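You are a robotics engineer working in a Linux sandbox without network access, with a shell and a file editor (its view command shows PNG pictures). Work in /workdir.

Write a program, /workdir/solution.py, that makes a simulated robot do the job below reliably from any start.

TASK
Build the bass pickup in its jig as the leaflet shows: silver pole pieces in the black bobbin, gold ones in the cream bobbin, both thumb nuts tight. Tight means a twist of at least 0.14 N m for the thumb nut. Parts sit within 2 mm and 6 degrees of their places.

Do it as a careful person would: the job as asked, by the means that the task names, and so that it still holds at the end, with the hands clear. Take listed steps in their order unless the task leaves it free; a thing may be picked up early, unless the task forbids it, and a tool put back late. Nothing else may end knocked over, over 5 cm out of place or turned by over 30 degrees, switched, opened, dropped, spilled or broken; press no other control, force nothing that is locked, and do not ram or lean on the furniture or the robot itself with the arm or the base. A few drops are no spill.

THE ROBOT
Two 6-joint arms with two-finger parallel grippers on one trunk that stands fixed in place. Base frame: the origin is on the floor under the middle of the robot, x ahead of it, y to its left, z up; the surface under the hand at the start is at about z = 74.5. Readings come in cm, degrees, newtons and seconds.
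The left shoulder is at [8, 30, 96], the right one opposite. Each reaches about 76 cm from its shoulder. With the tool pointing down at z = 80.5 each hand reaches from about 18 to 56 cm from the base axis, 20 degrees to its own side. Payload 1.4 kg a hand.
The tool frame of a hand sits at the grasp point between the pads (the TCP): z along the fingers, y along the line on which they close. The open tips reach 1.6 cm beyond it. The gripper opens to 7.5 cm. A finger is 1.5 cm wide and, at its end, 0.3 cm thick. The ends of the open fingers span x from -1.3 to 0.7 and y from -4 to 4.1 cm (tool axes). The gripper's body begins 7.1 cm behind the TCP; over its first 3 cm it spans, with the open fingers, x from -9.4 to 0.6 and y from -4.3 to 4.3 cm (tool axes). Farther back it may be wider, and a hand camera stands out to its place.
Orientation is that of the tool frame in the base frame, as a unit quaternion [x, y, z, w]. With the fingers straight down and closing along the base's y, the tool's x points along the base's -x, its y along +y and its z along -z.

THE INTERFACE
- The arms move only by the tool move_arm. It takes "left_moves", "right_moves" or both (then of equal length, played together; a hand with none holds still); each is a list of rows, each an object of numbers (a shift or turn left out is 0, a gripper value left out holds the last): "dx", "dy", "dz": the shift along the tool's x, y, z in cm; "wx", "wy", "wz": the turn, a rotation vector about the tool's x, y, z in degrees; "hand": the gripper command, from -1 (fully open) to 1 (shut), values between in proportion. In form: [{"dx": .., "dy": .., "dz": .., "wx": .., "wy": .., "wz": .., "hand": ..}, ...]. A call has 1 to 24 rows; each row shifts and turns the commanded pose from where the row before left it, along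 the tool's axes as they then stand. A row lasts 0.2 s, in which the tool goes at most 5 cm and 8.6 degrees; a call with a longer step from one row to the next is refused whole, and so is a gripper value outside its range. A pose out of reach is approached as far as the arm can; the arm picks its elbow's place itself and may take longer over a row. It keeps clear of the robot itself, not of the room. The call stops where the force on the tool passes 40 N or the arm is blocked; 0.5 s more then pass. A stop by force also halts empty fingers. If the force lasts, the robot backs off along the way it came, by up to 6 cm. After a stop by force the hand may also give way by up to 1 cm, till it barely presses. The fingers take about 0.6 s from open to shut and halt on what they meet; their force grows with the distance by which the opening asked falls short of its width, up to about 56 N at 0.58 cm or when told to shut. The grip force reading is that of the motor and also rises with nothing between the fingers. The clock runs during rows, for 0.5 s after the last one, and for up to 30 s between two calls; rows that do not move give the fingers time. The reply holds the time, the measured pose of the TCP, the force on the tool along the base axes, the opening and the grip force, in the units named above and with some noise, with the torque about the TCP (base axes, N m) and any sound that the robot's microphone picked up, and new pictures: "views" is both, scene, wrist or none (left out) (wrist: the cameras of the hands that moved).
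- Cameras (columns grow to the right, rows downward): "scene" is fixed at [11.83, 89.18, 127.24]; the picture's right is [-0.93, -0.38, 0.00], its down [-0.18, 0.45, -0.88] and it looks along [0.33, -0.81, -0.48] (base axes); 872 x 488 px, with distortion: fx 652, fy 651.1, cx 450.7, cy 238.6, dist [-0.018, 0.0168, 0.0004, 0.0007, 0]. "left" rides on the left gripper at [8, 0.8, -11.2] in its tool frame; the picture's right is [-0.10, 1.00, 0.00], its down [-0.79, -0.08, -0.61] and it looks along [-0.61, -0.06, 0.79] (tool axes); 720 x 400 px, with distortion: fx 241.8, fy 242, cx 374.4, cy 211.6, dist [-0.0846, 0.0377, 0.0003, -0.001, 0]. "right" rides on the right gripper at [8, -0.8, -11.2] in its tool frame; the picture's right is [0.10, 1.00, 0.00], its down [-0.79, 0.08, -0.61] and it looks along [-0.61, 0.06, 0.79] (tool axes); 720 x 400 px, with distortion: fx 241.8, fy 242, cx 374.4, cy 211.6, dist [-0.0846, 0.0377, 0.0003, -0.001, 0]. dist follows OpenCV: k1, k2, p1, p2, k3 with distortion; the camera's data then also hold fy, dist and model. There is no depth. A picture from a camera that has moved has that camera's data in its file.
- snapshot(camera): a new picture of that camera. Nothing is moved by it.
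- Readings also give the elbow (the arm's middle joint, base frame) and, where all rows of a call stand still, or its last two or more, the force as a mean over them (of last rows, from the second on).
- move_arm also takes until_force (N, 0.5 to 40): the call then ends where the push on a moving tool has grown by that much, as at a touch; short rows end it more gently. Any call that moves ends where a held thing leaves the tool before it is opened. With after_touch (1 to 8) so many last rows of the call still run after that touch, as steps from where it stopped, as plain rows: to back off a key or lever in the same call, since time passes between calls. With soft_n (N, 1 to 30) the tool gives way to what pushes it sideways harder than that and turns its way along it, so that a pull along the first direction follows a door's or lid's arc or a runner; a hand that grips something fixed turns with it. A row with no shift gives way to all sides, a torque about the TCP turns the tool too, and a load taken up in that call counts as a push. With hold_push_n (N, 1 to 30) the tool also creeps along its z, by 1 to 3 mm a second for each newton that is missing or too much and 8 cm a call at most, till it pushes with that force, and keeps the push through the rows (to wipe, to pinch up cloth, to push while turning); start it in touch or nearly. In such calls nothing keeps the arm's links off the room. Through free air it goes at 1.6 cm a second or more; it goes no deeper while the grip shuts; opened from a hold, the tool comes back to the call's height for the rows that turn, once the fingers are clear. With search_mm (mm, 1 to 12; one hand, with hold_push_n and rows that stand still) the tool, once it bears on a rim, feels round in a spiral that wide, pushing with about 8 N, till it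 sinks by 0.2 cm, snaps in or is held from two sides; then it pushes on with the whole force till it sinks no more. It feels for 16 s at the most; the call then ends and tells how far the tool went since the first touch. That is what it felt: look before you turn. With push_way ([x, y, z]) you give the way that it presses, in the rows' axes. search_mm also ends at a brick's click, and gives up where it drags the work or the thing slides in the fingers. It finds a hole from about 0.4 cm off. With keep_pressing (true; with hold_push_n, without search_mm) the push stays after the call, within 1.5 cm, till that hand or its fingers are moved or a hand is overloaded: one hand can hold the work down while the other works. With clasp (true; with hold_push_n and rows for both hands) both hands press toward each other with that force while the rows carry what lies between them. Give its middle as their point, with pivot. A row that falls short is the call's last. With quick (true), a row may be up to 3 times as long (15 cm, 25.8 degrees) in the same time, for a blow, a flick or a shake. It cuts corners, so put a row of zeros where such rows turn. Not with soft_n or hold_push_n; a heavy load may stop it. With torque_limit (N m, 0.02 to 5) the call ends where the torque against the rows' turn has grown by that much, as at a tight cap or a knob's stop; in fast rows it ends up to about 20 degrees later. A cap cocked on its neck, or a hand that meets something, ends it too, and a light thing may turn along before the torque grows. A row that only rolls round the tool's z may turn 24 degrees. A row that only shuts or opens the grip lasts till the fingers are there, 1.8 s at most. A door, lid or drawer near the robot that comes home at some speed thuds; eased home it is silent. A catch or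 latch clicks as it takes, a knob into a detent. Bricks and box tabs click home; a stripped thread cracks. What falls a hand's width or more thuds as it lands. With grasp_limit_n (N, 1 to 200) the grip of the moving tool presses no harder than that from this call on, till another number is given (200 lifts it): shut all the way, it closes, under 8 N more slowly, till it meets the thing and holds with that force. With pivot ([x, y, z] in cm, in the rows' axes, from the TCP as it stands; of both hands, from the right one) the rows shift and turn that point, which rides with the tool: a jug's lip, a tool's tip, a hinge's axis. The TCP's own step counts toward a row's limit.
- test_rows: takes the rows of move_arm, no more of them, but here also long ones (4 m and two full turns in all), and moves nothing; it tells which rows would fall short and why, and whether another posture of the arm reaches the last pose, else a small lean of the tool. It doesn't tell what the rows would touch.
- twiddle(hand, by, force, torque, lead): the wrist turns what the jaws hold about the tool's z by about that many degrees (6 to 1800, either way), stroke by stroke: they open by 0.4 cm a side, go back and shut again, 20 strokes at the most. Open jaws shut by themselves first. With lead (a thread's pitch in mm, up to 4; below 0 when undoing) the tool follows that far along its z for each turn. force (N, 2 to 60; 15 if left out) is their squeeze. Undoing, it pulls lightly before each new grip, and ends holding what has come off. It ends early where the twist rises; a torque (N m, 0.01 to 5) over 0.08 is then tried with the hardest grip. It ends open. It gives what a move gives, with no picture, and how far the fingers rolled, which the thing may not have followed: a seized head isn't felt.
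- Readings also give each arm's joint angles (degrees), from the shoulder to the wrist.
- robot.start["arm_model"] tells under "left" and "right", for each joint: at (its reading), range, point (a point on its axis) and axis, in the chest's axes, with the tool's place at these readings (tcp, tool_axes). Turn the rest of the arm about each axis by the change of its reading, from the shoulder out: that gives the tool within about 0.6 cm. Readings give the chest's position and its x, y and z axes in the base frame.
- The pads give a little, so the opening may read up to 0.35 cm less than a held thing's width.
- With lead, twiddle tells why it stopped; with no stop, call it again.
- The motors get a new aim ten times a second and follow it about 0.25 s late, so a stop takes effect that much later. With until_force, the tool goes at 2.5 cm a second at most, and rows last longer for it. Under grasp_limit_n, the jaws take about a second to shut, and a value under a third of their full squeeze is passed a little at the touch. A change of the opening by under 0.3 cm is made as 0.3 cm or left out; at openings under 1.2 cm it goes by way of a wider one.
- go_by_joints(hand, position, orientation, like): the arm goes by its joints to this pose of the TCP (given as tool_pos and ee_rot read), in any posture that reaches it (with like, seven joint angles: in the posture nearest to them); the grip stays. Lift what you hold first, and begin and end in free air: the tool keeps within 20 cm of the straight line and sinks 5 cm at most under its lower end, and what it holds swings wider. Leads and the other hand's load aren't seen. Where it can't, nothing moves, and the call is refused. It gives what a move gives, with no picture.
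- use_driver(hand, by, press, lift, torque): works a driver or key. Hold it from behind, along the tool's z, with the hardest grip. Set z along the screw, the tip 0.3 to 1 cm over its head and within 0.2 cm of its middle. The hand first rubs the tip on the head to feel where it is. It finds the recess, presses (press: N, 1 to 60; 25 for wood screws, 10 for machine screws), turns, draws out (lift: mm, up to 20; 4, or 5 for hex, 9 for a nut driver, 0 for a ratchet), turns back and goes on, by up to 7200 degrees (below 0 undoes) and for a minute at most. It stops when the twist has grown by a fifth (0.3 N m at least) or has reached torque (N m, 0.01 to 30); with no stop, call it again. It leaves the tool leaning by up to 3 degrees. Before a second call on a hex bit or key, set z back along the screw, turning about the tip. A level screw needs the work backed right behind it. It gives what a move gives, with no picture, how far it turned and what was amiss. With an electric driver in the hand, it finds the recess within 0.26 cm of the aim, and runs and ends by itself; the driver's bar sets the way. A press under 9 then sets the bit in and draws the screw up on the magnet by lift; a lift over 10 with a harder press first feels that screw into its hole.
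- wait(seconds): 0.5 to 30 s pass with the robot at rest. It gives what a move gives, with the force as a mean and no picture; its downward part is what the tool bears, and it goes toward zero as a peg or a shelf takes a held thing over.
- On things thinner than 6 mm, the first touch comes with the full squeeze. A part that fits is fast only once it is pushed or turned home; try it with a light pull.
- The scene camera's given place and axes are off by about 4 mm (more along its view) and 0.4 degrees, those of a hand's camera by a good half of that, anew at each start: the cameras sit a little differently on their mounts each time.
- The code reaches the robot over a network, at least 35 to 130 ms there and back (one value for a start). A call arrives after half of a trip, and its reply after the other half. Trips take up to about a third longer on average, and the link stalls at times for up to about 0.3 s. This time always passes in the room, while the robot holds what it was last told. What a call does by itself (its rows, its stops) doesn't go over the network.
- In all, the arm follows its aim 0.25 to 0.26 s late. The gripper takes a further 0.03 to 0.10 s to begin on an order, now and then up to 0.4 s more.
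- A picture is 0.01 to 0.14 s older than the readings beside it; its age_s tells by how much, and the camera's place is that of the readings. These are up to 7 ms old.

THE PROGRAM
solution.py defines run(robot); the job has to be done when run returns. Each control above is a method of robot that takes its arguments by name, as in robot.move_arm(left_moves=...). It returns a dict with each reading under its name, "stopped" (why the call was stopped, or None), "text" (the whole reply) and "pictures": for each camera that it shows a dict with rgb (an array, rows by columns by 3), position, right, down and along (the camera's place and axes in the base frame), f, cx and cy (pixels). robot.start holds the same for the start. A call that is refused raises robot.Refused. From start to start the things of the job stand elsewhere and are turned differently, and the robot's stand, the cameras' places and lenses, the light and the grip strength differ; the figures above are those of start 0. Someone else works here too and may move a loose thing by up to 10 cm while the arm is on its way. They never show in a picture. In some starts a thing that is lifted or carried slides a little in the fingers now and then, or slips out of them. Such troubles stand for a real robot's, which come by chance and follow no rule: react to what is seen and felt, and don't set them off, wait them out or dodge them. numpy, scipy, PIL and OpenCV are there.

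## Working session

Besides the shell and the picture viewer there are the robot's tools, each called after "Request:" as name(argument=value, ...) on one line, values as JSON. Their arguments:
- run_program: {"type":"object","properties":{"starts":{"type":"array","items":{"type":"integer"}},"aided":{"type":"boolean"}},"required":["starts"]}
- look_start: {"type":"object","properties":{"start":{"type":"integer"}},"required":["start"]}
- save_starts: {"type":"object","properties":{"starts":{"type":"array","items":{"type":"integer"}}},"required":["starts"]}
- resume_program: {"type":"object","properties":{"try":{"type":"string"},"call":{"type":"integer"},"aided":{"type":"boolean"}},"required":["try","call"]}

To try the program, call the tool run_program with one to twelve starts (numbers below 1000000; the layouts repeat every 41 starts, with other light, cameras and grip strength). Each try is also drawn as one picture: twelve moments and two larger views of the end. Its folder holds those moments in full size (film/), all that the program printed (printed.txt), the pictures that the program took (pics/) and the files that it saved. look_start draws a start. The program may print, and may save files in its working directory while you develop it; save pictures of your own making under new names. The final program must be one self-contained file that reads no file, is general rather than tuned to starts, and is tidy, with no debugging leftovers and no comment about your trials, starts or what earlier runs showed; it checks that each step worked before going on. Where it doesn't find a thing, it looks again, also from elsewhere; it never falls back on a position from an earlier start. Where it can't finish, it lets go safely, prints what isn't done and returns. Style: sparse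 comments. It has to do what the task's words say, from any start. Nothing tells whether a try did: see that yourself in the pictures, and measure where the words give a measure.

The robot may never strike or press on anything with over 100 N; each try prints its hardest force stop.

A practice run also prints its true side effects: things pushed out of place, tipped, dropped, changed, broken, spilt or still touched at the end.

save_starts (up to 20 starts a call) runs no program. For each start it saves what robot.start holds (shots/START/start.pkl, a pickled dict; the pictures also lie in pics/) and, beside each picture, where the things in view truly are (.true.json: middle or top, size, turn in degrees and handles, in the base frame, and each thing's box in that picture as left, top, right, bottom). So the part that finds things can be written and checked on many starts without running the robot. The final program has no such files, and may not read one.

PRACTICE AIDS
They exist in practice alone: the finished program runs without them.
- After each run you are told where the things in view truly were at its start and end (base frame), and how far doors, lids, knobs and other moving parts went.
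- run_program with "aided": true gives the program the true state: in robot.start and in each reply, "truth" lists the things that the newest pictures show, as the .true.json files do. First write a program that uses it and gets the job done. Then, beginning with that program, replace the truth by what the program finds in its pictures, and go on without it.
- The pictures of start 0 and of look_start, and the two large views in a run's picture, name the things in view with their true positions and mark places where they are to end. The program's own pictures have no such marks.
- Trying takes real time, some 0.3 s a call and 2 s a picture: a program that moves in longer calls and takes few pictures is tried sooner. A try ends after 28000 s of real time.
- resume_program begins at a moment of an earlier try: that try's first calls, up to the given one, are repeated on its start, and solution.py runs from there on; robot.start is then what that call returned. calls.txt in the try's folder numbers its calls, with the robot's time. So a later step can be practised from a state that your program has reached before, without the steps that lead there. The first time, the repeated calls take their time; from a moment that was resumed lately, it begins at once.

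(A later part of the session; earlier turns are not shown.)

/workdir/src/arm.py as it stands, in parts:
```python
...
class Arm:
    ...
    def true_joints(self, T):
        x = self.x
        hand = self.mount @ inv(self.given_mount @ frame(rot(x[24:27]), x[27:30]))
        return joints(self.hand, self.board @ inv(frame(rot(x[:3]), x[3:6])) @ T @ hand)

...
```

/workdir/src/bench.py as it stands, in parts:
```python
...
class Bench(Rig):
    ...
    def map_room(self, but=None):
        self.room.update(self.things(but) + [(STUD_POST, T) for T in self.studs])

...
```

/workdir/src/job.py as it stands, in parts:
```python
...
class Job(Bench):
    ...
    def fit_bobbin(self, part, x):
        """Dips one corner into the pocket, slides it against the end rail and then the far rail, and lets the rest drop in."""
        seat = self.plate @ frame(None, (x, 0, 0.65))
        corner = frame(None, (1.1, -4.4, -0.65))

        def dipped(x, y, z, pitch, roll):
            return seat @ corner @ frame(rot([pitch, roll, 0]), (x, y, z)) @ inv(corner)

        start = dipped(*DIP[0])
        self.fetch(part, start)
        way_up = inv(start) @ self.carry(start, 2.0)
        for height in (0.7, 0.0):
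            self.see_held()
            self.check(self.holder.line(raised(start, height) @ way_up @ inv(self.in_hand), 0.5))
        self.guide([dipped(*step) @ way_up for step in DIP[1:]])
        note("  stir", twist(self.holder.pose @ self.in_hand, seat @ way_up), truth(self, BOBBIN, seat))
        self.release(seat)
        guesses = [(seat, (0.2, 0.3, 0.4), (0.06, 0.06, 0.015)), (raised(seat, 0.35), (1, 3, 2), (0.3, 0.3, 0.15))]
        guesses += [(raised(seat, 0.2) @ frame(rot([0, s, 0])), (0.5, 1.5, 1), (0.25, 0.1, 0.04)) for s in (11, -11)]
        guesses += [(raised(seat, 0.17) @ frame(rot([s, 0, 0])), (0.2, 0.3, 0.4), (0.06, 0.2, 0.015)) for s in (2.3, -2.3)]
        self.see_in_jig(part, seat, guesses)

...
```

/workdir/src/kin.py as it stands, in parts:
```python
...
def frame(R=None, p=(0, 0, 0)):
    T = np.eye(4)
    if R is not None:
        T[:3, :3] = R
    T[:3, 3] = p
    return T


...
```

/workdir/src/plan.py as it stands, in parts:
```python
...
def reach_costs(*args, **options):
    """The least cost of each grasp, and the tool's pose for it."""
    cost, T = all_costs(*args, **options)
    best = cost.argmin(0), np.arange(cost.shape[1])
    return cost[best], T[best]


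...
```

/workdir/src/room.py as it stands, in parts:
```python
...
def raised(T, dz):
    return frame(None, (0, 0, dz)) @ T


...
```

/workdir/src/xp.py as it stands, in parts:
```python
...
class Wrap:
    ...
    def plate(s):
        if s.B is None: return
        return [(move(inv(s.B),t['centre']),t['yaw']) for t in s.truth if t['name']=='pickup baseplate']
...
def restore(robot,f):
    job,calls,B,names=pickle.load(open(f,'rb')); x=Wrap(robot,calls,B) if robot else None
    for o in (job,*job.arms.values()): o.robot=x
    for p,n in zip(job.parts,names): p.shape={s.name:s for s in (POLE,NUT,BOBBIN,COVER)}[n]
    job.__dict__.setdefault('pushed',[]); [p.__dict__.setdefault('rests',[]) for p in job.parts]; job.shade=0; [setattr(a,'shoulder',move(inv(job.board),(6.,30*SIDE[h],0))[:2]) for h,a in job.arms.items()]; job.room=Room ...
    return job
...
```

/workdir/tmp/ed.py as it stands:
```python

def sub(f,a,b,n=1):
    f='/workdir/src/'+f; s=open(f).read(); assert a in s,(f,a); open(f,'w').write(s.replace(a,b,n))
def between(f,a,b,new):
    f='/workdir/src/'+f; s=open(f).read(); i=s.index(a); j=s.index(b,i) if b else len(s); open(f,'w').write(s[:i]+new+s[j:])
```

```bash
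cd /workdir; ./lg 070_start189 "^rough|^push|closed|Trying|<<<|Error|in hand|^route|carry|in jig|stir" 170 | head -70
```

```text
== 070_start189
route bobbin [8.26 9.89 0.65] left cost inf direct inf start inf to [0.87 0.49 4.06] [ 0.17 -0.05  0.98] G [ 41.  41. -83.] [0.   0.95 3.81]
rough bobbin [8.26 9.89 0.65] left 9.4 [-18.43  74.2   44.05  17.32  18.77  69.1 ] 1.3 [1.57 1.48 1.5 ]
  closed 0.48 1.3
  in hand [-0.18 -0.43  2.41] [-0.58 -0.   -0.81]
route bobbin [-26.09  10.33  -0.26] left cost inf direct inf start 2.9 to [0.87 0.49 4.06] [ 0.17 -0.05  0.98] G [ 41.  41. -83.] [0.   0.95 3.81]
rough bobbin [-26.09  10.33  -0.26] left 0.0 [-37.28  41.06 100.19  35.63   1.19 -46.22] 2.2 [0.  0.  1.3]
  closed 2.13 2.2
  in hand [0.01 0.01 1.33] [-0.  0. -1.]
route bobbin [-25.17  10.66  -0.27] left cost inf direct inf start 3.0 to [0.87 0.49 4.06] [ 0.17 -0.05  0.98] G [ 41.  41. -83.] [0.   0.95 3.81]
rough bobbin [-25.17  10.66  -0.27] left 0.1 [-36.76  41.32 100.03  34.48   2.51 -46.54] 2.2 [0.  0.  1.3]
  closed 2.18 2.2
  in hand [-0.09  0.03  1.21] [ 0.    0.01 -1.  ]
route bobbin [-25.11  10.53  -0.28] left cost inf direct inf start inf to [0.87 0.49 4.06] [ 0.17 -0.05  0.98] G [ 41.  41. -83.] [0.   0.95 3.81]
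rough bobbin [-25.11  10.53  -0.28] right 0.3 [ 56.14  51.83  78.65  24.97 -23.83 -48.5 ] 4.7 [-0.39  0.    2.01]
  closed 4.6 4.7
  in hand [0.46 0.02 1.91] [-0.43 -0.01 -0.9 ]
route bobbin [-24.96  10.69  -0.3 ] left cost inf direct inf start 2.9 to [0.87 0.49 4.06] [ 0.17 -0.05  0.98] G [ 41.  41. -83.] [0.   0.95 3.81]
rough bobbin [-24.96  10.69  -0.3 ] left 0.0 [-34.72  44.73  93.25  41.7   -1.28 -47.83] 2.2 [0.  0.  1.3]
  closed 2.13 2.2
  in hand [-0.03 -0.02  1.23] [-0. -0. -1.]
route bobbin [-25.04  10.54  -0.27] left cost inf direct inf start inf to [0.87 0.49 4.06] [ 0.17 -0.05  0.98] G [ 41.  41. -83.] [0.   0.95 3.81]
rough bobbin [-25.04  10.54  -0.27] left 0.3 [-37.08  40.7  101.21  32.47   3.42 -46.3 ] 2.2 [0.  0.  1.3]
  closed 2.2 2.2
  in hand [0.08 0.04 1.2 ] [-0.01  0.   -1.  ]
route bobbin [-25.2   10.58  -0.28] left cost inf direct inf start inf to [0.87 0.49 4.06] [ 0.17 -0.05  0.98] G [ 41.  41. -83.] [0.   0.95 3.81]
rough bobbin [-25.2   10.58  -0.28] right 0.3 [ 56.09  51.98  77.88  25.67 -23.22 -48.03] 4.7 [-0.39  0.    2.01]
  closed 4.6 4.7
  in hand [0.82 0.02 1.92] [-0.44  0.   -0.9 ]
route bobbin [-25.2   10.31  -0.31] left cost inf direct inf start 3.1 to [0.87 0.49 4.06] [ 0.17 -0.05  0.98] G [ 41.  41. -83.] [0.   0.95 3.81]
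rough bobbin [-25.2   10.31  -0.31] left 0.0 [-35.44  44.42  93.79  41.09  -1.06 -47.29] 2.2 [0.  0.  1.3]
  closed 2.13 2.2
  in hand [-0.12 -0.01  1.34] [ 0.01 -0.01 -1.  ]
route bobbin [-25.15  10.55  -0.27] left cost inf direct inf start 3.0 to [0.87 0.49 4.06] [ 0.17 -0.05  0.98] G [ 41.  41. -83.] [0.   0.95 3.81]
rough bobbin [-25.15  10.55  -0.27] left 0.0 [-36.44  41.74  98.89  35.51   1.6  -46.91] 2.2 [0.  0.  1.3]
  closed 2.13 2.2
  in hand [0.14 0.01 1.36] [-0.01  0.   -1.  ]
route bobbin [-24.92  10.57  -0.28] left cost inf direct inf start inf to [0.87 0.49 4.06] [ 0.17 -0.05  0.98] G [ 41.  41. -83.] [0.   0.95 3.81]
rough bobbin [-24.92  10.57  -0.28] right 0.3 [ 55.99  52.02  77.94  25.17 -23.71 -48.37] 4.7 [-0.39  0.    2.01]
  closed 4.6 4.7
  in hand [0.39 0.02 1.91] [-0.43 -0.01 -0.9 ]
Trying again: the bobbin cannot be taken the right way
route bobbin [-25.21  10.72  -0.27] right cost 8.3 direct 8.3 start 2.2 to [0.87 0.49 4.06] [ 0.17 -0.05  0.98] G [  0. -54.   0.] [-0.78  0.    1.72]
  closed 4.6 4.7
  in hand [0.89 0.07 1.54] [-0.8 -0.  -0.6]
carry cost [6.44]
  stir [ 0.58  3.44 -0.49  0.23  0.26  0.3 ] TRUE[0.02 0.42 0.45] t5 y1 #319
  in jig [ 2.56 -0.03 -0.78  0.02  0.44  0.25] [0.16 0.64 0.31 0.2  0.36 0.17] TRUE[ 0.1  -0.02  0.  ] t3 y0 #325
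  in jig [ 2.66 -0.28 -0.54  0.04  0.44  0.24] [0.16 0.66 0.34 0.28 0.61 0.18] TRUE[ 0.09 -0.02  0.01] t3 y0 #331
Trying again: the bobbin is not down in its place
route bobbin [1.21 0.42 3.19] right cost 9.0 direct 9.0 start 2.7 to [0.9  0.48 4.06] [ 0.17 -0.05  0.98] G [  0. -54.   0.] [-0.78  0.    1.72]
  closed 4.62 4.7
  in hand [1.13 0.11 1.66] [-0.81  0.   -0.58]
carry cost [5.83]
  stir [ 0.33  5.27 -0.33 -0.26  0.02  0.2 ] TRUE[-0.2   0.12  0.45] t7 y4 #360
  in jig [ 2.49  9.87 -0.11  0.1   0.08  0.4 ] [0.16 0.7  0.28 0.29 0.16 0.23] TRUE[ 0.01 -0.06 -0.05] t11 y0 #366
  in jig [2.62 9.87 0.14 0.11 0.08 0.41] [0.17 0.7  0.3  0.37 0.23 0.23] TRUE[-0.   -0.06 -0.06] t11 y0 #372
Trying again: the bobbin is not down in its place
route bobbin [1.3  0.06 3.36] left cost inf direct inf start inf to [0.91 0.47 4.06] [ 0.17 -0.05  0.98] G [ 41.  41. -83.] [0.   0.95 3.81]
rough bobbin [1.3  0.06 3.36] right 3.8 [ 24.55  62.04  60.24   8.97  -8.73 -31.73] 1.4 [0.79 4.05 1.53]
  closed 1.03 1.4
  in hand [0.84 3.62 1.53] [-0.82  0.   -0.57]
route bobbin [-25.6   -1.01  -0.24] left cost inf direct inf start inf to [0.91 0.47 4.06] [ 0.17 -0.05  0.98] G [ 41.  41. -83.] [0.   0.95 3.81]
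rough bobbin [-25.6   -1.01  -0.24] right 0.0 [46.23 55.06 72.22 51.48  2.01 43.5 ] 2.2 [0.  0.  1.3]
  closed 2.11 2.2
  in hand [0.13 0.02 1.24] [ 0.  0. -1.]
route bobbin [-25.09  -1.69  -0.29] left cost inf direct inf start inf to [0.91 0.47 4.06] [ 0.17 -0.05  0.98] G [ 41.  41. -83.] [0.   0.95 3.81]
rough bobbin [-25.09  -1.69  -0.29] right 0.0 [45.13 54.68 73.04 50.95  2.26 45.18] 2.2 [0.  0.  1.3]
  closed 2.13 2.2
  in hand [-0.19  0.02  1.03] [ 0.    0.01 -1.  ]
```

```bash
cd /workdir/tmp; cat far2.py | head -30; cat > goal.py <<'E'
import sys; sys.path.insert(0,'/workdir/src')
from xp import *
for f in ('070_start189/s01','069_start189/s00','069_start193/s00'):
    j=restore(None,'/workdir/runs/%s.state'%f)
    for p in j.parts:
        if p.fitted: p.pose=None
    j.map_room()
    def c(name,at,**o):
        G=GRASPS[name]; out=[]
        for a in j.arms.values():
            cost,T=reach_costs(a,j.room,G,at,**o)
            if name=='bobbin': cost=np.where(G.exits.any(1),cost,np.inf)
            k=cost.argmin(); out.append('%s %.1f n%d st %.1f'%(a.hand[0],cost[k],np.isfinite(cost).sum(),a.true_joints(T[k])[1]))
        return out
    corner=frame(None,(1.1,-4.4,-0.65))
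    for x in (ROW,-ROW):
        seat=j.plate@frame(None,(x,0,.65))
        for roll,dx in ((10,-.45),(6,-.45),(3,-.45),(10,-1.5),(6,-1.5)):
            print('bobbin',x,roll,dx,c('bobbin',seat@corner@frame(rot([3,roll,0]),(dx,.55,.7))@inv(corner)))
    for y in (HOLE_ROW[0],HOLE_ROW[1]): print('pole',c('pole',frame(None,(ROW,y,PLATE+1.6)),steep=28))
    print('cover',c('cover',raised(j.plate,1.8)))
    print('nut',c('nut',raised(j.studs[0],1.55),steep=28))
E
python goal.py
```

```text
import sys; sys.path.insert(0,'/workdir/src'); sys.path.insert(0,'/workdir/tmp')
from xp import *
import bench,json,glob
Arm.sync=lambda s:None
Arm.look=lambda s,p=None:None
import rig
class Fake:
    def __init__(s,i): s.start=pickle.load(open(f'/workdir/shots/{i}/start.pkl','rb'))
def items(i): return list({(t['name'],tuple(t['centre'])):t for f in glob.glob(f'/workdir/shots/{i}/pics/*.true.json') for t in json.load(open(f))['things']}.values())
def ideal(i):
    it=items(i)
    b=[t for t in it if t['name'] in('pickup baseplate','pickup kit board')]
    B=true_board([dict(b[0],name='pickup kit board')]) if b else find_board(View(Fake(i).start['pictures']['scene'])); j=Job(Fake(i),B)
    for t in it:
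        if t['name'] not in SH: continue
        sh=SH[t['name']]; c=move(inv(B),t['centre']); yaw=t['yaw']-rotvec(B[:3,:3])[2]
        if sh in (BOBBIN,COVER):
            T=frame(rot([0,0,yaw+90]),c)
            if t['tilt']>80: T=T@frame(rot([0,90,0]))
            elif t['tilt']>2:
                Ts=[frame(rot([0,0,a])@rot([t['tilt'],0,0])@rot([0,0,-a])@T[:3,:3],c) for a in range(0,360,3)]
                def pen(T): P=move(T,np.r_[sh.points,sh.skin[:,:3]]); return np.maximum(support(P[:,0],P[:,1])-P[:,2],0).max()
                T=min(Ts,key=pen)
        else: T=frame(rot([0,0,yaw])@rot([0,t['tilt'],0]),c)
        p=next((p for p in j.parts if p.shape is sh and p.pose is None),None)
        if p: p.pose=T; p.sharp=True
    return j
GOAL={'bobbin':(.8,.4,3.9),'cover':(0,0,4.1),'nut':(0,STUD,4.5),'pole':(ROW,2.85,3.9)}
if __name__=='__main__':
  for i in range(41):
bobbin 1.19 10 -0.45 ['l inf n0 st 59.7', 'r inf n0 st 79.1']
bobbin 1.19 6 -0.45 ['l 6.0 n1 st 51.0', 'r 4.2 n2 st 49.9']
bobbin 1.19 3 -0.45 ['l 4.4 n2 st 49.8', 'r 3.1 n4 st 48.8']
bobbin 1.19 10 -1.5 ['l inf n0 st 58.7', 'r 4.9 n1 st 50.5']
bobbin 1.19 6 -1.5 ['l 4.6 n2 st 50.1', 'r 3.1 n3 st 49.0']
bobbin -1.19 10 -0.45 ['l 5.0 n1 st 50.6', 'r 3.3 n3 st 49.4']
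bobbin -1.19 6 -0.45 ['l 3.1 n3 st 49.0', 'r 2.0 n4 st 48.0']
bobbin -1.19 3 -0.45 ['l 2.3 n4 st 47.9', 'r 1.5 n5 st 46.9']
bobbin -1.19 10 -1.5 ['l 3.7 n2 st 49.7', 'r 2.3 n4 st 48.6']
bobbin -1.19 6 -1.5 ['l 2.2 n4 st 48.2', 'r 1.4 n5 st 47.1']
pole ['l 10.5 n7 st 49.7', 'r 6.2 n25 st 48.6']
pole ['l 9.4 n15 st 48.8', 'r 7.1 n25 st 49.3']
cover ['l 1.9 n9 st 47.0', 'r 1.6 n10 st 46.5']
nut ['l 10.9 n6 st 50.2', 'r 4.0 n25 st 48.3']
bobbin 1.19 10 -0.45 ['l inf n0 st 59.8', 'r 6.1 n1 st 51.2']
bobbin 1.19 6 -0.45 ['l 6.0 n1 st 51.0', 'r 3.9 n2 st 49.7']
bobbin 1.19 3 -0.45 ['l 4.4 n2 st 49.9', 'r 2.8 n4 st 48.6']
bobbin 1.19 10 -1.5 ['l inf n0 st 58.8', 'r 4.6 n2 st 50.3']
bobbin 1.19 6 -1.5 ['l 4.6 n2 st 50.1', 'r 2.8 n4 st 48.8']
bobbin -1.19 10 -0.45 ['l 5.0 n1 st 50.6', 'r 3.0 n3 st 49.2']
bobbin -1.19 6 -0.45 ['l 3.1 n3 st 49.0', 'r 1.8 n5 st 47.7']
bobbin -1.19 3 -0.45 ['l 2.3 n4 st 47.9', 'r 1.4 n5 st 46.7']
bobbin -1.19 10 -1.5 ['l 3.7 n2 st 49.7', 'r 2.1 n4 st 48.4']
bobbin -1.19 6 -1.5 ['l 2.2 n4 st 48.2', 'r 1.3 n5 st 46.9']
pole ['l 10.6 n7 st 49.7', 'r 6.1 n25 st 48.4']
pole ['l 9.5 n15 st 48.8', 'r 6.9 n25 st 49.2']
cover ['l 1.9 n9 st 47.0', 'r 1.5 n10 st 46.3']
nut ['l 10.8 n8 st 50.1', 'r 3.9 n25 st 48.2']
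bobbin 1.19 10 -0.45 ['l inf n0 st 60.3', 'r 3.1 n3 st 49.3']
bobbin 1.19 6 -0.45 ['l inf n0 st 59.0', 'r 1.9 n5 st 47.7']
bobbin 1.19 3 -0.45 ['l inf n0 st 58.1', 'r 1.5 n5 st 46.6']
bobbin 1.19 10 -1.5 ['l inf n0 st 59.2', 'r 2.1 n4 st 48.4']
bobbin 1.19 6 -1.5 ['l inf n0 st 58.0', 'r 1.3 n5 st 46.8']
bobbin -1.19 10 -0.45 ['l inf n0 st 57.9', 'r 1.2 n5 st 47.2']
bobbin -1.19 6 -0.45 ['l inf n0 st 56.7', 'r 1.0 n6 st 45.7']
bobbin -1.19 3 -0.45 ['l 6.2 n1 st 51.0', 'r 1.0 n6 st 46.3']
bobbin -1.19 10 -1.5 ['l inf n0 st 56.9', 'r 0.8 n5 st 46.3']
bobbin -1.19 6 -1.5 ['l 6.5 n1 st 51.2', 'r 0.8 n6 st 45.8']
pole ['l inf n0 st 93.5', 'r 5.2 n30 st 49.0']
pole ['l inf n0 st 92.7', 'r 5.7 n25 st 47.7']
cover ['l 4.9 n2 st 50.1', 'r 1.1 n13 st 45.8']
nut ['l inf n0 st 78.4', 'r 3.3 n48 st 47.0']
```

```bash
cd /workdir/tmp; cat > e1.py <<'E'
from ed import *
f='job.py'
sub(f,'''        corner = frame(None, (1.1, -4.4, -0.65))

        def dipped(x, y, z, pitch, roll):
            return seat @ corner @ frame(rot([pitch, roll, 0]), (x, y, z)) @ inv(corner)
''','''        corner, steepest = frame(None, (1.1, -4.4, -0.65)), 5 if x > 0 else 10

        def dipped(x, y, z, pitch, roll):
            return seat @ corner @ frame(rot([pitch, min(roll, steepest), 0]), (x, y, z)) @ inv(corner)
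''')
E
python e1.py; cd ..; ./go 'play(begin(robot))'
```

```text
(no output)
```

Request:
run_program(starts=[230,233,235,236,237,238,239,240,250,252,258,260], aided=true)

```text
start 230: the program ran to its end; ended at 2019 s after 1573 calls; force stops 0; side effects: none; picture: runs/071_start230/film.png
truly, at the start (base frame, cm): wound bobbin middle [51.5, 35.0, 75.1], turned 38.0 degrees; pole piece middle [53.1, 20.7, 76.5], turned 93.0 degrees; pole piece middle [49.8, -7.1, 75.0], turned -87.0 degrees; pole piece middle [50.1, 20.8, 75.6], turned -61.0 degrees; pole piece middle [43.9, 24.8, 75.6], turned -94.0 degrees; wound bobbin middle [72.7, 9.8, 76.0], turned 47.0 degrees; pole piece middle [52.2, -31.8, 75.6], turned 51.0 degrees; pole piece middle [50.1, -20.7, 75.6], turned 165.0 degrees; pole piece middle [49.8, -10.9, 75.0], turned -88.0 degrees; pole piece middle [51.7, 6.4, 76.5], turned -154.0 degrees; bass pickup cover middle [70.4, -16.2, 76.4], turned 93.0 degrees; thumb nut middle [64.4, -22.8, 76.5], turned 98.0 degrees; thumb nut middle [64.0, -27.4, 76.5], turned -128.0 degrees
truly, at the end (base frame, cm): pole piece middle [63.2, -1.0, 78.8], turned 117.0 degrees; pole piece middle [63.2, 0.9, 78.8], turned 146.0 degrees; pole piece middle [63.2, -2.9, 78.8], turned -134.0 degrees; pole piece middle [63.3, 2.8, 78.8], turned -34.0 degrees; pole piece middle [65.6, 0.8, 78.8], turned 123.0 degrees; pole piece middle [65.6, -1.1, 78.8], turned 101.0 degrees; pole piece middle [65.6, -3.0, 78.8], turned 33.0 degrees; pole piece middle [65.6, 2.7, 78.8], turned 146.0 degrees; bass pickup cover middle [64.4, -0.1, 78.7], turned 89.0 degrees; thumb nut middle [64.5, 6.0, 79.5], turned 108.0 degrees; thumb nut middle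 [64.3, -6.2, 79.5], turned 100.0 degrees
truly, parts that move: piano eighth octave c key slides from 0 (shut) to 10 (open) mm: -0 at the start, -0 to -0 on the way, -0 at the end
fitted 13 failures 2 calls 1573

start 233: the program ran to its end; ended at 1509 s after 1009 calls; force stops 0; side effects: none; picture: runs/071_start233/film.png
truly, at the start (base frame, cm): wound bobbin middle [37.6, -7.2, 75.1], turned -81.0 degrees; pole piece middle [40.6, -20.1, 76.5], turned -37.0 degrees; pole piece middle [20.4, -41.4, 76.5], turned 2.0 degrees; pole piece middle [68.6, -6.0, 75.6], turned 18.0 degrees; pole piece middle [52.3, -13.0, 76.5], turned -113.0 degrees; wound bobbin middle [68.4, -30.5, 75.1], turned 47.0 degrees; pole piece middle [24.7, -38.6, 76.5], turned 104.0 degrees; pole piece middle [35.0, -30.3, 76.5], turned 139.0 degrees; pole piece middle [31.9, -29.8, 76.5], turned -2.0 degrees; pole piece middle [34.9, -14.8, 75.6], turned 103.0 degrees; bass pickup cover middle [41.7, -45.8, 76.4], turned 129.0 degrees; thumb nut middle [30.7, -45.7, 76.5], turned 66.0 degrees; thumb nut middle [38.3, -27.3, 76.5], turned 107.0 degrees; pickup baseplate middle [45.6, -31.5, 78.2], turned -135.0 degrees; pickup kit board middle [45.6, -31.5, 76.1], turned -135.0 degrees; pickup leaflet middle [66.2, -51.5, 87.8], turned -137.0 degrees
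truly, at the end (base frame, cm): wound bobbin middle [44.8, -30.6, 78.3], turned -136.0 degrees; pole piece middle [42.8, -32.6, 78.8], turned 33.0 degrees; pole piece middle [44.1, -31.3, 78.8], turned 78.0 degrees; pole piece middle [45.5, -29.9, 78.8], turned -102.0 degrees; pole piece middle [46.9, -28.7, 78.8], turned -102.0 degrees; wound bobbin middle [46.5, -32.3, 78.3], turned 44.0 degrees; pole piece middle [47.2, -31.7, 78.8], turned 124.0 degrees; pole piece middle [44.5, -34.3, 78.8], turned -28.0 degrees; pole piece middle [45.8, -33.0, 78.8], turned 33.0 degrees; pole piece middle [48.5, -30.4, 78.8], turned 144.0 degrees; bass pickup cover middle [45.7, -31.4, 78.7], turned -136.0 degrees; thumb nut middle [50.0, -27.2, 79.5], turned 82.0 degrees; thumb nut middle [41.2, -35.7, 79.5], turned 67.0 degrees; pickup baseplate middle [45.6, -31.5, 78.2], turned -136.0 degrees; pickup kit board middle [45.6, -31.5, 76.1], turned -136.0 degrees
truly, parts that move: piano eighth octave c key slides from 0 (shut) to 10 (open) mm: -0 at the start, -0 to -0 on the way, -0 at the end; piano seventh octave a key slides from 0 (shut) to 10 (open) mm: -0 at the start, -0 to -0 on the way, -0 at the end; piano seventh octave b key slides from 0 (shut) to 10 (open) mm: -0 at the start, -0 to -0 on the way, -0 at the end
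fitted 13 failures 1 calls 1009

start 235: the program ran to its end; ended at 1378 s after 960 calls; force stops 0; side effects: none; picture: runs/071_start235/film.png
truly, at the start (base frame, cm): wound bobbin middle [33.5, 26.1, 75.7], turned -125.0 degrees; pole piece middle [38.5, 45.6, 76.5], turned 27.0 degrees; pole piece middle [43.0, 6.7, 76.5], turned -25.0 degrees; pole piece middle [38.6, 49.7, 75.6], turned -53.0 degrees; pole piece middle [45.7, 28.4, 76.5], turned -85.0 degrees; wound bobbin middle [53.6, 24.8, 76.0], turned 3.0 degrees; pole piece middle [29.6, 6.6, 75.6], turned 69.0 degrees; pole piece middle [25.8, 6.3, 75.6], turned 19.0 degrees; pole piece middle [37.2, 3.1, 76.5], turned -17.0 degrees; pole piece middle [31.2, 35.5, 75.6], turned -38.0 degrees; bass pickup cover middle [58.7, 8.6, 76.4], turned 100.0 degrees; thumb nut middle [38.5, -19.9, 75.6], turned 30.0 degrees; thumb nut middle [40.2, 15.9, 76.5], turned -50.0 degrees; pickup baseplate middle [49.5, 15.0, 78.2], turned -90.0 degrees; pickup kit board middle [49.5, 15.0, 76.1], turned -90.0 degrees; yellow band t-shirt middle [51.2, 65.8, 78.0], its own corners (two of the hem, then the upper outer ends) [[55.4, 68.4, 74.6], [51.5, 64.7, 74.6], [39.9, 68.5, 74.6], [48.2, 69.4, 74.6]], the middle of its top edge [48.1, 67.9, 80.3], 16% lying open
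truly, at the end (base frame, cm): wound bobbin middle [48.3, 15.1, 78.3], turned -91.0 degrees; pole piece middle [48.3, 12.2, 78.8], turned 106.0 degrees; pole piece middle [48.4, 17.9, 78.8], turned 55.0 degrees; pole piece middle [48.3, 16.0, 78.8], turned -166.0 degrees; pole piece middle [48.3, 14.1, 78.8], turned -83.0 degrees; wound bobbin middle [50.7, 15.0, 78.3], turned -91.0 degrees; pole piece middle [50.6, 12.1, 78.8], turned -168.0 degrees; pole piece middle [50.7, 17.9, 78.8], turned 145.0 degrees; pole piece middle [50.7, 15.9, 78.8], turned -12.0 degrees; pole piece middle [50.7, 14.0, 78.8], turned -38.0 degrees; bass pickup cover middle [49.6, 15.1, 78.7], turned 88.0 degrees; thumb nut middle [49.6, 21.1, 79.5], turned 71.0 degrees; thumb nut middle [49.4, 8.9, 79.5], turned 85.0 degrees; yellow band t-shirt middle [51.2, 65.8, 78.0], its own corners (two of the hem, then the upper outer ends) [[55.4, 68.4, 74.6], [51.5, 64.7, 74.6], [39.9, 68.5, 74.6], [48.2, 69.4, 74.6]], the middle of its top edge [48.1, 67.9, 80.3], 16% lying open
truly, parts that move: piano eighth octave c key slides from 0 (shut) to 10 (open) mm: -0 at the start, -0 to -0 on the way, -0 at the end; piano seventh octave b key slides from 0 (shut) to 10 (open) mm: -0 at the start, -0 to -0 on the way, -0 at the end
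fitted 13 failures 0 calls 960

start 236: the program ran to its end; ended at 1594 s after 1046 calls; force stops 0; side effects: none; picture: runs/071_start236/film.png
truly, at the start (base frame, cm): wound bobbin middle [33.8, 23.3, 75.6], turned 85.0 degrees; pole piece middle [47.1, 14.0, 76.5], turned -11.0 degrees; pole piece middle [41.2, -10.4, 76.5], turned 160.0 degrees; pole piece middle [40.6, 23.8, 76.5], turned -71.0 degrees; pole piece middle [36.4, 40.0, 75.6], turned -82.0 degrees; wound bobbin middle [58.1, 10.3, 76.0], turned 140.0 degrees; pole piece middle [36.5, -6.0, 76.5], turned 22.0 degrees; pole piece middle [33.7, -1.9, 75.6], turned -16.0 degrees; pole piece middle [38.2, -23.4, 76.5], turned -139.0 degrees; pole piece middle [44.0, 39.5, 75.6], turned 107.0 degrees; bass pickup cover middle [55.9, -9.7, 76.4], turned -8.0 degrees; thumb nut middle [45.4, -24.6, 76.5], turned 47.0 degrees; thumb nut middle [42.0, 0.1, 76.5], turned -111.0 degrees; pickup baseplate middle [49.5, 5.0, 78.2], turned -90.0 degrees; pickup kit board middle [49.5, 5.0, 76.1], turned -90.0 degrees; yellow band t-shirt middle [51.2, 55.8, 78.0], its own corners (two of the hem, then the upper outer ends) [[55.4, 58.4, 74.6], [51.5, 54.7, 74.6], [39.9, 58.5, 74.6], [48.2, 59.4, 74.6]], the middle of its top edge [48.0, 57.9, 80.3], 16% lying open
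truly, at the end (base frame, cm): wound bobbin middle [48.4, 5.0, 78.3], turned -91.0 degrees; pole piece middle [48.4, 7.9, 78.8], turned 51.0 degrees; pole piece middle [48.3, 2.2, 78.8], turned 172.0 degrees; pole piece middle [48.4, 4.1, 78.8], turned 10.0 degrees; pole piece middle [48.4, 6.0, 78.8], turned 144.0 degrees; wound bobbin middle [50.7, 5.0, 78.3], turned 89.0 degrees; pole piece middle [50.7, 2.2, 78.8], turned 23.0 degrees; pole piece middle [50.7, 4.1, 78.8], turned 6.0 degrees; pole piece middle [50.8, 6.0, 78.8], turned -27.0 degrees; pole piece middle [50.8, 7.9, 78.8], turned -80.0 degrees; bass pickup cover middle [49.6, 5.1, 78.7], turned -91.0 degrees; thumb nut middle [49.6, 11.1, 79.5], turned 61.0 degrees; thumb nut middle [49.4, -1.1, 79.5], turned 92.0 degrees; yellow band t-shirt middle [51.2, 55.8, 78.0], its own corners (two of the hem, then the upper outer ends) [[55.4, 58.4, 74.6], [51.5, 54.7, 74.6], [39.9, 58.5, 74.6], [48.2, 59.4, 74.6]], the middle of its top edge [48.0, 57.9, 80.3], 16% lying open
truly, parts that move: piano eighth octave c key slides from 0 (shut) to 10 (open) mm: -0 at the start, -0 to -0 on the way, -0 at the end
fitted 13 failures 0 calls 1046

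start 237: the program ran to its end; ended at 1477 s after 981 calls; force stops 0; side effects: none; picture: runs/071_start237/film.png
truly, at the start (base frame, cm): wound bobbin middle [36.5, 33.6, 76.0], turned 90.0 degrees; pole piece middle [45.7, 43.4, 75.6], turned 8.0 degrees; pole piece middle [35.0, -2.6, 75.6], turned 96.0 degrees; pole piece middle [50.4, 22.9, 76.5], turned -79.0 degrees; pole piece middle [39.3, 19.4, 76.5], turned 32.0 degrees; wound bobbin middle [64.7, 23.1, 75.1], turned -88.0 degrees; pole piece middle [41.9, 2.9, 76.5], turned 125.0 degrees; pole piece middle [41.4, -15.2, 76.5], turned 176.0 degrees; pole piece middle [38.1, -13.8, 76.5], turned -142.0 degrees; pole piece middle [40.4, 22.4, 76.5], turned 30.0 degrees; bass pickup cover middle [54.4, -10.0, 76.4], turned -32.0 degrees; thumb nut middle [31.3, 8.8, 75.6], turned 1.0 degrees; thumb nut middle [39.4, -23.3, 75.6], turned -160.0 degrees; pickup baseplate middle [49.5, 10.0, 78.2], turned -90.0 degrees; pickup kit board middle [49.5, 10.0, 76.1], turned -90.0 degrees; yellow band t-shirt middle [51.2, 60.8, 78.0], its own corners (two of the hem, then the upper outer ends) [[55.4, 63.4, 74.6], [51.5, 59.7, 74.6], [39.9, 63.5, 74.6], [48.2, 64.4, 74.6]], the middle of its top edge [48.1, 62.9, 80.3], 16% lying open
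truly, at the end (base frame, cm): wound bobbin middle [48.3, 10.0, 78.3], turned 89.0 degrees; pole piece middle [48.4, 12.9, 78.8], turned -147.0 degrees; pole piece middle [48.3, 11.0, 78.8], turned 55.0 degrees; pole piece middle [48.3, 9.1, 78.8], turned 55.0 degrees; pole piece middle [48.2, 7.2, 78.8], turned 80.0 degrees; wound bobbin middle [50.6, 10.0, 78.3], turned -91.0 degrees; pole piece middle [50.6, 7.1, 78.8], turned -19.0 degrees; pole piece middle [50.6, 9.0, 78.8], turned 132.0 degrees; pole piece middle [50.7, 12.8, 78.8], turned 56.0 degrees; pole piece middle [50.6, 10.9, 78.8], turned 85.0 degrees; bass pickup cover middle [49.5, 10.0, 78.7], turned -91.0 degrees; thumb nut middle [49.4, 3.9, 79.5], turned -81.0 degrees; thumb nut middle [49.6, 16.1, 79.5], turned 25.0 degrees; yellow band t-shirt middle [51.2, 60.8, 78.0], its own corners (two of the hem, then the upper outer ends) [[55.4, 63.4, 74.6], [51.5, 59.7, 74.6], [39.9, 63.5, 74.6], [48.2, 64.4, 74.6]], the middle of its top edge [48.1, 62.9, 80.3], 16% lying open
truly, parts that move: piano eighth octave c key slides from 0 (shut) to 10 (open) mm: -0 at the start, -0 to -0 on the way, -0 at the end; piano seventh octave b key slides from 0 (shut) to 10 (open) mm: -0 at the start, -0 to -0 on the way, -0 at the end
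fitted 13 failures 1 calls 981

start 238: the program ran to its end; ended at 1793 s after 1297 calls; force stops 0; side effects: none; picture: runs/071_start238/film.png
truly, at the start (base frame, cm): wound bobbin middle [46.7, 7.6, 76.0], turned 24.0 degrees; pole piece middle [49.4, 29.1, 76.5], turned 80.0 degrees; pole piece middle [37.6, -19.7, 75.6], turned 108.0 degrees; pole piece middle [46.8, 18.4, 76.5], turned 21.0 degrees; pole piece middle [42.0, 19.4, 75.6], turned -164.0 degrees; wound bobbin middle [74.2, 13.3, 75.7], turned 84.0 degrees; pole piece middle [48.5, -16.1, 76.5], turned 175.0 degrees; pole piece middle [48.5, -12.8, 76.5], turned 62.0 degrees; pole piece middle [46.0, -32.0, 75.6], turned -79.0 degrees; pole piece middle [48.9, 21.0, 76.5], turned 112.0 degrees; bass pickup cover middle [71.9, -4.9, 76.4], turned -102.0 degrees; thumb nut middle [45.4, -2.6, 75.8], turned 123.0 degrees; thumb nut middle [48.2, 0.1, 76.5], turned -89.0 degrees; pickup baseplate middle [59.5, 0.0, 78.2], turned -90.0 degrees; pickup kit board middle [59.5, 0.0, 76.1], turned -90.0 degrees
truly, at the end (base frame, cm): pole piece middle [58.4, 1.0, 78.8], turned 88.0 degrees; pole piece middle [58.4, 2.9, 78.8], turned 132.0 degrees; pole piece middle [58.3, -2.8, 78.8], turned -19.0 degrees; pole piece middle [58.4, -0.9, 78.8], turned -164.0 degrees; pole piece middle [60.7, 2.9, 78.8], turned 176.0 degrees; pole piece middle [60.7, 1.0, 78.8], turned 76.0 degrees; pole piece middle [60.7, -0.9, 78.8], turned -134.0 degrees; pole piece middle [60.7, -2.8, 78.8], turned 63.0 degrees; bass pickup cover middle [59.6, 0.1, 78.7], turned 90.0 degrees; thumb nut middle [59.6, 6.1, 79.5], turned -178.0 degrees; thumb nut middle [59.5, -6.1, 79.5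], turned -83.0 degrees; yellow band t-shirt middle [61.2, 50.8, 78.0], its own corners (two of the hem, then the upper outer ends) [[65.4, 53.5, 74.6], [61.4, 49.8, 74.6], [49.9, 53.5, 74.6], [58.2, 54.4, 74.6]], the middle of its top edge [58.0, 52.9, 80.3], 16% lying open
truly, parts that move: piano eighth octave c key slides from 0 (shut) to 10 (open) mm: -0 at the start, -0 to -0 on the way, -0 at the end; piano seventh octave b key slides from 0 (shut) to 10 (open) mm: -0 at the start, -0 to -0 on the way, -0 at the end; piano seventh octave a key slides from 0 (shut) to 10 (open) mm: -0 at the start, -0 to -0 on the way, -0 at the end
fitted 13 failures 2 calls 1297

start 239: the program ran to its end; ended at 1385 s after 924 calls; force stops 0; side effects: none; picture: runs/071_start239/film.png
truly, at the start (base frame, cm): wound bobbin middle [44.3, -20.4, 76.0], turned 126.0 degrees; pole piece middle [51.3, -19.4, 76.5], turned 2.0 degrees; pole piece middle [25.9, -28.5, 75.6], turned 53.0 degrees; pole piece middle [66.6, -6.7, 75.6], turned 70.0 degrees; pole piece middle [56.9, -11.0, 76.5], turned 24.0 degrees; wound bobbin middle [60.8, -40.9, 76.0], turned 84.0 degrees; pole piece middle [22.2, -44.5, 76.5], turned -163.0 degrees; pole piece middle [31.8, -37.5, 76.5], turned -111.0 degrees; pole piece middle [29.6, -40.2, 76.5], turned 28.0 degrees; pole piece middle [63.8, -1.2, 75.6], turned 86.0 degrees; bass pickup cover middle [40.6, -57.6, 76.4], turned -58.0 degrees; thumb nut middle [35.3, -28.4, 75.8], turned 164.0 degrees; thumb nut middle [32.0, -51.8, 76.9], turned -135.0 degrees; pickup baseplate middle [49.1, -35.0, 78.2], turned -135.0 degrees; pickup kit board middle [49.1, -35.0, 76.1], turned -135.0 degrees
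truly, at the end (base frame, cm): wound bobbin middle [48.4, -34.2, 78.3], turned 44.0 degrees; pole piece middle [50.4, -32.2, 78.8], turned -38.0 degrees; pole piece middle [46.3, -36.2, 78.8], turned 91.0 degrees; pole piece middle [47.7, -34.9, 78.8], turned -32.0 degrees; pole piece middle [49.1, -33.6, 78.8], turned -154.0 degrees; wound bobbin middle [50.0, -35.9, 78.3], turned 44.0 degrees; pole piece middle [52.0, -33.9, 78.8], turned -27.0 degrees; bass pickup cover middle [49.2, -35.0, 78.7], turned 44.0 degrees; thumb nut middle [53.6, -30.8, 79.5], turned 77.0 degrees; thumb nut middle [44.8, -39.3, 79.5], turned 12.0 degrees; pickup baseplate middle [49.2, -35.1, 78.2], turned -136.0 degrees; pickup kit board middle [49.2, -35.1, 76.1], turned -136.0 degrees
truly, parts that move: piano eighth octave c key slides from 0 (shut) to 10 (open) mm: -0 at the start, -0 to -0 on the way, -0 at the end; piano seventh octave a key slides from 0 (shut) to 10 (open) mm: -0 at the start, -0 to -0 on the way, -0 at the end; piano seventh octave b key slides from 0 (shut) to 10 (open) mm: -0 at the start, -0 to -0 on the way, -0 at the end
fitted 13 failures 0 calls 924

start 240: the program ran to its end; ended at 1553 s after 1084 calls; force stops 0; side effects: none; picture: runs/071_start240/film.png
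truly, at the start (base frame, cm): wound bobbin middle [59.9, -18.9, 76.0], turned -142.0 degrees; pole piece middle [43.9, -10.7, 75.6], turned -126.0 degrees; pole piece middle [27.8, -31.3, 76.5], turned -42.0 degrees; pole piece middle [51.4, -5.9, 75.6], turned 88.0 degrees; pole piece middle [65.4, -2.6, 75.6], turned -43.0 degrees; wound bobbin middle [52.2, -38.5, 76.0], turned -141.0 degrees; pole piece middle [19.8, -37.1, 75.6], turned -124.0 degrees; pole piece middle [23.6, -31.7, 75.6], turned 160.0 degrees; pole piece middle [26.3, -25.2, 75.6], turned 67.0 degrees; pole piece middle [53.2, -10.3, 76.5], turned 106.0 degrees; bass pickup cover middle [38.0, -50.1, 76.4], turned -136.0 degrees; thumb nut middle [36.0, -27.7, 76.5], turned -167.0 degrees; thumb nut middle [17.0, -49.0, 75.5], turned -45.0 degrees; pickup baseplate middle [45.6, -31.5, 78.2], turned -135.0 degrees; pickup kit board middle [45.6, -31.5, 76.1], turned -135.0 degrees
truly, at the end (base frame, cm): wound bobbin middle [44.9, -30.6, 78.3], turned -136.0 degrees; pole piece middle [45.6, -30.0, 78.8], turned 123.0 degrees; pole piece middle [44.2, -31.3, 78.8], turned 84.0 degrees; pole piece middle [42.8, -32.6, 78.8], turned 33.0 degrees; pole piece middle [46.9, -28.7, 78.8], turned 159.0 degrees; wound bobbin middle [46.5, -32.3, 78.3], turned -136.0 degrees; pole piece middle [48.6, -30.4, 78.8], turned -12.0 degrees; pole piece middle [44.5, -34.3, 78.8], turned 155.0 degrees; pole piece middle [45.8, -33.0, 78.8], turned 80.0 degrees; pole piece middle [47.2, -31.7, 78.8], turned 13.0 degrees; bass pickup cover middle [45.8, -31.4, 78.7], turned -136.0 degrees; thumb nut middle [41.3, -35.7, 79.5], turned -33.0 degrees; thumb nut middle [50.1, -27.2, 79.5], turned -17.0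 degrees; pickup baseplate middle [45.7, -31.5, 78.2], turned -136.0 degrees; pickup kit board middle [45.6, -31.5, 76.1], turned -136.0 degrees; pickup leaflet middle [65.1, -49.9, 87.8], turned -132.0 degrees
truly, parts that move: piano eighth octave c key slides from 0 (shut) to 10 (open) mm: -0 at the start, -0 to -0 on the way, -0 at the end; piano seventh octave a key slides from 0 (shut) to 10 (open) mm: -0 at the start, -0 to -0 on the way, -0 at the end; piano seventh octave b key slides from 0 (shut) to 10 (open) mm: -0 at the start, -0 to -0 on the way, -0 at the end
fitted 13 failures 2 calls 1084

start 250: the program ran to its end; ended at 1941 s after 1355 calls; force stops 0; side effects: none; picture: runs/071_start250/film.png
truly, at the start (base frame, cm): wound bobbin middle [36.9, 18.5, 75.1], turned 74.0 degrees; pole piece middle [50.1, 17.6, 76.5], turned 116.0 degrees; pole piece middle [50.0, -9.8, 76.5], turned -54.0 degrees; pole piece middle [50.9, 35.0, 76.5], turned 107.0 degrees; pole piece middle [48.5, 39.3, 75.6], turned -161.0 degrees; wound bobbin middle [74.9, 14.6, 75.1], turned -91.0 degrees; pole piece middle [47.6, -25.0, 76.5], turned 12.0 degrees; pole piece middle [49.8, -19.5, 76.5], turned 112.0 degrees; pole piece middle [47.3, -11.6, 76.5], turned 25.0 degrees; pole piece middle [56.4, 15.9, 76.5], turned -161.0 degrees; bass pickup cover middle [68.4, -10.0, 76.4], turned 172.0 degrees; thumb nut middle [43.7, 4.0, 75.6], turned -26.0 degrees; thumb nut middle [57.2, -15.4, 76.5], turned -52.0 degrees; pickup baseplate middle [59.5, 5.0, 78.2], turned -90.0 degrees; pickup kit board middle [59.5, 5.0, 76.1], turned -90.0 degrees
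truly, at the end (base frame, cm): wound bobbin middle [58.3, 4.9, 78.3], turned 89.0 degrees; pole piece middle [58.3, 5.8, 78.8], turned -170.0 degrees; pole piece middle [58.2, 2.0, 78.8], turned -42.0 degrees; pole piece middle [58.3, 7.7, 78.8], turned 78.0 degrees; pole piece middle [58.3, 3.9, 78.8], turned 133.0 degrees; pole piece middle [60.7, 5.8, 78.8], turned 36.0 degrees; pole piece middle [60.6, 2.0, 78.8], turned -147.0 degrees; pole piece middle [60.7, 7.7, 78.8], turned 50.0 degrees; pole piece middle [60.6, 3.9, 78.8], turned 136.0 degrees; bass pickup cover middle [59.5, 5.0, 78.7], turned -91.0 degrees; thumb nut middle [59.5, 11.0, 79.5], turned 89.0 degrees; thumb nut middle [59.3, -1.2, 79.5], turned 80.0 degrees
truly, parts that move: piano eighth octave c key slides from 0 (shut) to 10 (open) mm: -0 at the start, -0 to -0 on the way, -0 at the end; piano seventh octave b key slides from 0 (shut) to 10 (open) mm: -0 at the start, -0 to -0 on the way, -0 at the end
fitted 13 failures 5 calls 1355

start 252: the program ran to its end; ended at 1811 s after 1365 calls; force stops 0; side effects: none; picture: runs/071_start252/film.png
truly, at the start (base frame, cm): wound bobbin middle [43.8, 5.2, 75.7], turned 175.0 degrees; pole piece middle [47.0, 27.2, 76.5], turned 167.0 degrees; pole piece middle [45.2, -9.8, 75.6], turned -80.0 degrees; pole piece middle [42.5, 34.3, 75.6], turned -60.0 degrees; pole piece middle [41.4, 12.7, 75.6], turned 146.0 degrees; wound bobbin middle [71.2, 3.6, 76.0], turned -72.0 degrees; pole piece middle [49.5, -8.7, 76.5], turned 141.0 degrees; pole piece middle [48.6, -25.2, 76.5], turned -89.0 degrees; pole piece middle [45.1, -31.5, 75.6], turned -53.0 degrees; pole piece middle [47.3, 16.4, 76.5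], turned -179.0 degrees; bass pickup cover middle [70.0, -20.5, 76.4], turned -3.0 degrees; thumb nut middle [56.8, -18.9, 76.5], turned 32.0 degrees; thumb nut middle [50.0, -35.5, 75.6], turned -127.0 degrees; pickup baseplate middle [59.5, 0.0, 78.2], turned -90.0 degrees; pickup kit board middle [59.5, 0.0, 76.1], turned -90.0 degrees
truly, at the end (base frame, cm): pole piece middle [58.2, -2.9, 78.8], turned 111.0 degrees; pole piece middle [58.2, 0.9, 78.8], turned -104.0 degrees; pole piece middle [58.3, 2.8, 78.8], turned 169.0 degrees; pole piece middle [58.2, -1.0, 78.8], turned 100.0 degrees; pole piece middle [60.6, -1.0, 78.8], turned -139.0 degrees; pole piece middle [60.6, 0.9, 78.8], turned -145.0 degrees; pole piece middle [60.6, -2.9, 78.8], turned 59.0 degrees; pole piece middle [60.6, 2.8, 78.8], turned 163.0 degrees; bass pickup cover middle [59.4, 0.0, 78.7], turned 89.0 degrees; thumb nut middle [59.3, -6.2, 79.5], turned 60.0 degrees; thumb nut middle [59.5, 6.0, 79.5], turned -169.0 degrees; yellow band t-shirt middle [61.2, 50.8, 78.0], its own corners (two of the hem, then the upper outer ends) [[65.4, 53.5, 74.6], [61.4, 49.8, 74.6], [49.9, 53.5, 74.6], [58.2, 54.4, 74.6]], the middle of its top edge [58.0, 52.9, 80.3], 16% lying open
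truly, parts that move: piano eighth octave c key slides from 0 (shut) to 10 (open) mm: -0 at the start, -0 to -0 on the way, -0 at the end; piano seventh octave b key slides from 0 (shut) to 10 (open) mm: -0 at the start, -0 to -0 on the way, -0 at the end; piano seventh octave a key slides from 0 (shut) to 10 (open) mm: -0 at the start, -0 to -0 on the way, -0 at the end
fitted 13 failures 2 calls 1365

start 258: the program ran to its end; ended at 1376 s after 923 calls; force stops 0; side effects: none; picture: runs/071_start258/film.png
truly, at the start (base frame, cm): wound bobbin middle [34.5, 27.1, 75.8], turned 15.0 degrees; pole piece middle [41.5, 36.1, 76.5], turned 163.0 degrees; pole piece middle [36.6, -7.9, 76.5], turned 123.0 degrees; pole piece middle [37.2, 17.1, 76.5], turned -127.0 degrees; pole piece middle [36.1, 43.7, 75.6], turned 84.0 degrees; wound bobbin middle [58.1, 16.1, 76.0], turned -74.0 degrees; pole piece middle [38.6, -0.4, 76.5], turned 31.0 degrees; pole piece middle [35.1, -21.2, 75.6], turned -124.0 degrees; pole piece middle [42.4, 3.7, 76.5], turned -116.0 degrees; pole piece middle [43.2, 17.0, 76.5], turned -164.0 degrees; bass pickup cover middle [60.5, -8.3, 76.4], turned -101.0 degrees; thumb nut middle [45.1, -20.1, 76.5], turned -179.0 degrees; thumb nut middle [47.6, -3.6, 76.5], turned 22.0 degrees; pickup baseplate middle [49.5, 10.0, 78.2], turned -90.0 degrees; pickup kit board middle [49.5, 10.0, 76.1], turned -90.0 degrees
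truly, at the end (base frame, cm): wound bobbin middle [48.3, 10.0, 78.3], turned 89.0 degrees; pole piece middle [48.2, 9.0, 78.8], turned 104.0 degrees; pole piece middle [48.2, 7.2, 78.8], turned 146.0 degrees; pole piece middle [48.3, 11.0, 78.8], turned 100.0 degrees; pole piece middle [48.3, 12.9, 78.8], turned 141.0 degrees; wound bobbin middle [50.6, 9.9, 78.3], turned -91.0 degrees; pole piece middle [50.6, 10.9, 78.8], turned 56.0 degrees; pole piece middle [50.7, 12.8, 78.8], turned -155.0 degrees; pole piece middle [50.6, 7.1, 78.8], turned -112.0 degrees; pole piece middle [50.6, 9.0, 78.8], turned 147.0 degrees; bass pickup cover middle [49.4, 10.1, 78.7], turned -91.0 degrees; thumb nut middle [49.4, 3.9, 79.5], turned 72.0 degrees; thumb nut middle [49.6, 16.1, 79.5], turned 88.0 degrees; yellow band t-shirt middle [51.2, 60.8, 78.0], its own corners (two of the hem, then the upper outer ends) [[55.4, 63.4, 74.6], [51.5, 59.7, 74.6], [39.9, 63.5, 74.6], [48.2, 64.4, 74.6]], the middle of its top edge [48.1, 62.9, 80.3], 16% lying open
truly, parts that move: piano eighth octave c key slides from 0 (shut) to 10 (open) mm: -0 at the start, -0 to -0 on the way, -0 at the end; piano seventh octave b key slides from 0 (shut) to 10 (open) mm: -0 at the start, -0 to -0 on the way, -0 at the end
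fitted 13 failures 0 calls 923

start 260: the program ran to its end; ended at 1446 s after 1023 calls; force stops 0; side effects: none; picture: runs/071_start260/film.png
truly, at the start (base frame, cm): wound bobbin middle [39.2, 26.6, 76.0], turned 84.0 degrees; pole piece middle [39.0, 12.7, 76.5], turned 124.0 degrees; pole piece middle [31.8, -25.9, 75.6], turned 138.0 degrees; pole piece middle [48.5, 38.9, 75.6], turned 68.0 degrees; pole piece middle [36.1, 19.3, 76.5], turned 163.0 degrees; wound bobbin middle [62.3, 15.9, 76.0], turned -7.0 degrees; pole piece middle [27.3, -12.4, 75.6], turned 100.0 degrees; pole piece middle [29.9, -1.1, 75.6], turned -26.0 degrees; pole piece middle [41.4, -20.4, 76.5], turned 101.0 degrees; pole piece middle [42.5, 11.6, 76.5], turned -128.0 degrees; bass pickup cover middle [59.2, -2.3, 76.4], turned 96.0 degrees; thumb nut middle [35.8, -0.3, 75.8], turned 179.0 degrees; thumb nut middle [40.4, 5.4, 76.5], turned -171.0 degrees; pickup baseplate middle [49.5, 5.0, 78.2], turned -90.0 degrees; pickup kit board middle [49.5, 5.0, 76.1], turned -90.0 degrees; yellow band t-shirt middle [51.2, 55.8, 78.0], its own corners (two of the hem, then the upper outer ends) [[55.4, 58.4, 74.6], [51.5, 54.7, 74.6], [39.9, 58.5, 74.6], [48.2, 59.4, 74.6]], the middle of its top edge [48.0, 57.9, 80.3], 16% lying open
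truly, at the end (base frame, cm): wound bobbin middle [48.4, 5.0, 78.3], turned 89.0 degrees; pole piece middle [48.3, 6.0, 78.8], turned -15.0 degrees; pole piece middle [48.3, 2.2, 78.8], turned 10.0 degrees; pole piece middle [48.3, 4.1, 78.8], turned -114.0 degrees; pole piece middle [48.4, 7.9, 78.8], turned 123.0 degrees; wound bobbin middle [50.7, 5.0, 78.3], turned -91.0 degrees; pole piece middle [50.7, 4.0, 78.8], turned 144.0 degrees; pole piece middle [50.7, 5.9, 78.8], turned -4.0 degrees; pole piece middle [50.7, 2.1, 78.8], turned 168.0 degrees; pole piece middle [50.7, 7.8, 78.8], turned 103.0 degrees; bass pickup cover middle [49.5, 5.0, 78.7], turned 89.0 degrees; thumb nut middle [49.4, -1.1, 79.5], turned 169.0 degrees; thumb nut middle [49.6, 11.1, 79.5], turned 53.0 degrees; yellow band t-shirt middle [51.2, 55.8, 78.0], its own corners (two of the hem, then the upper outer ends) [[55.4, 58.4, 74.6], [51.5, 54.7, 74.6], [39.9, 58.5, 74.6], [48.2, 59.4, 74.6]], the middle of its top edge [48.0, 57.9, 80.3], 16% lying open
truly, parts that move: piano eighth octave c key slides from 0 (shut) to 10 (open) mm: -0 at the start, -0 to -0 on the way, -0 at the end
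fitted 13 failures 0 calls 1023
```

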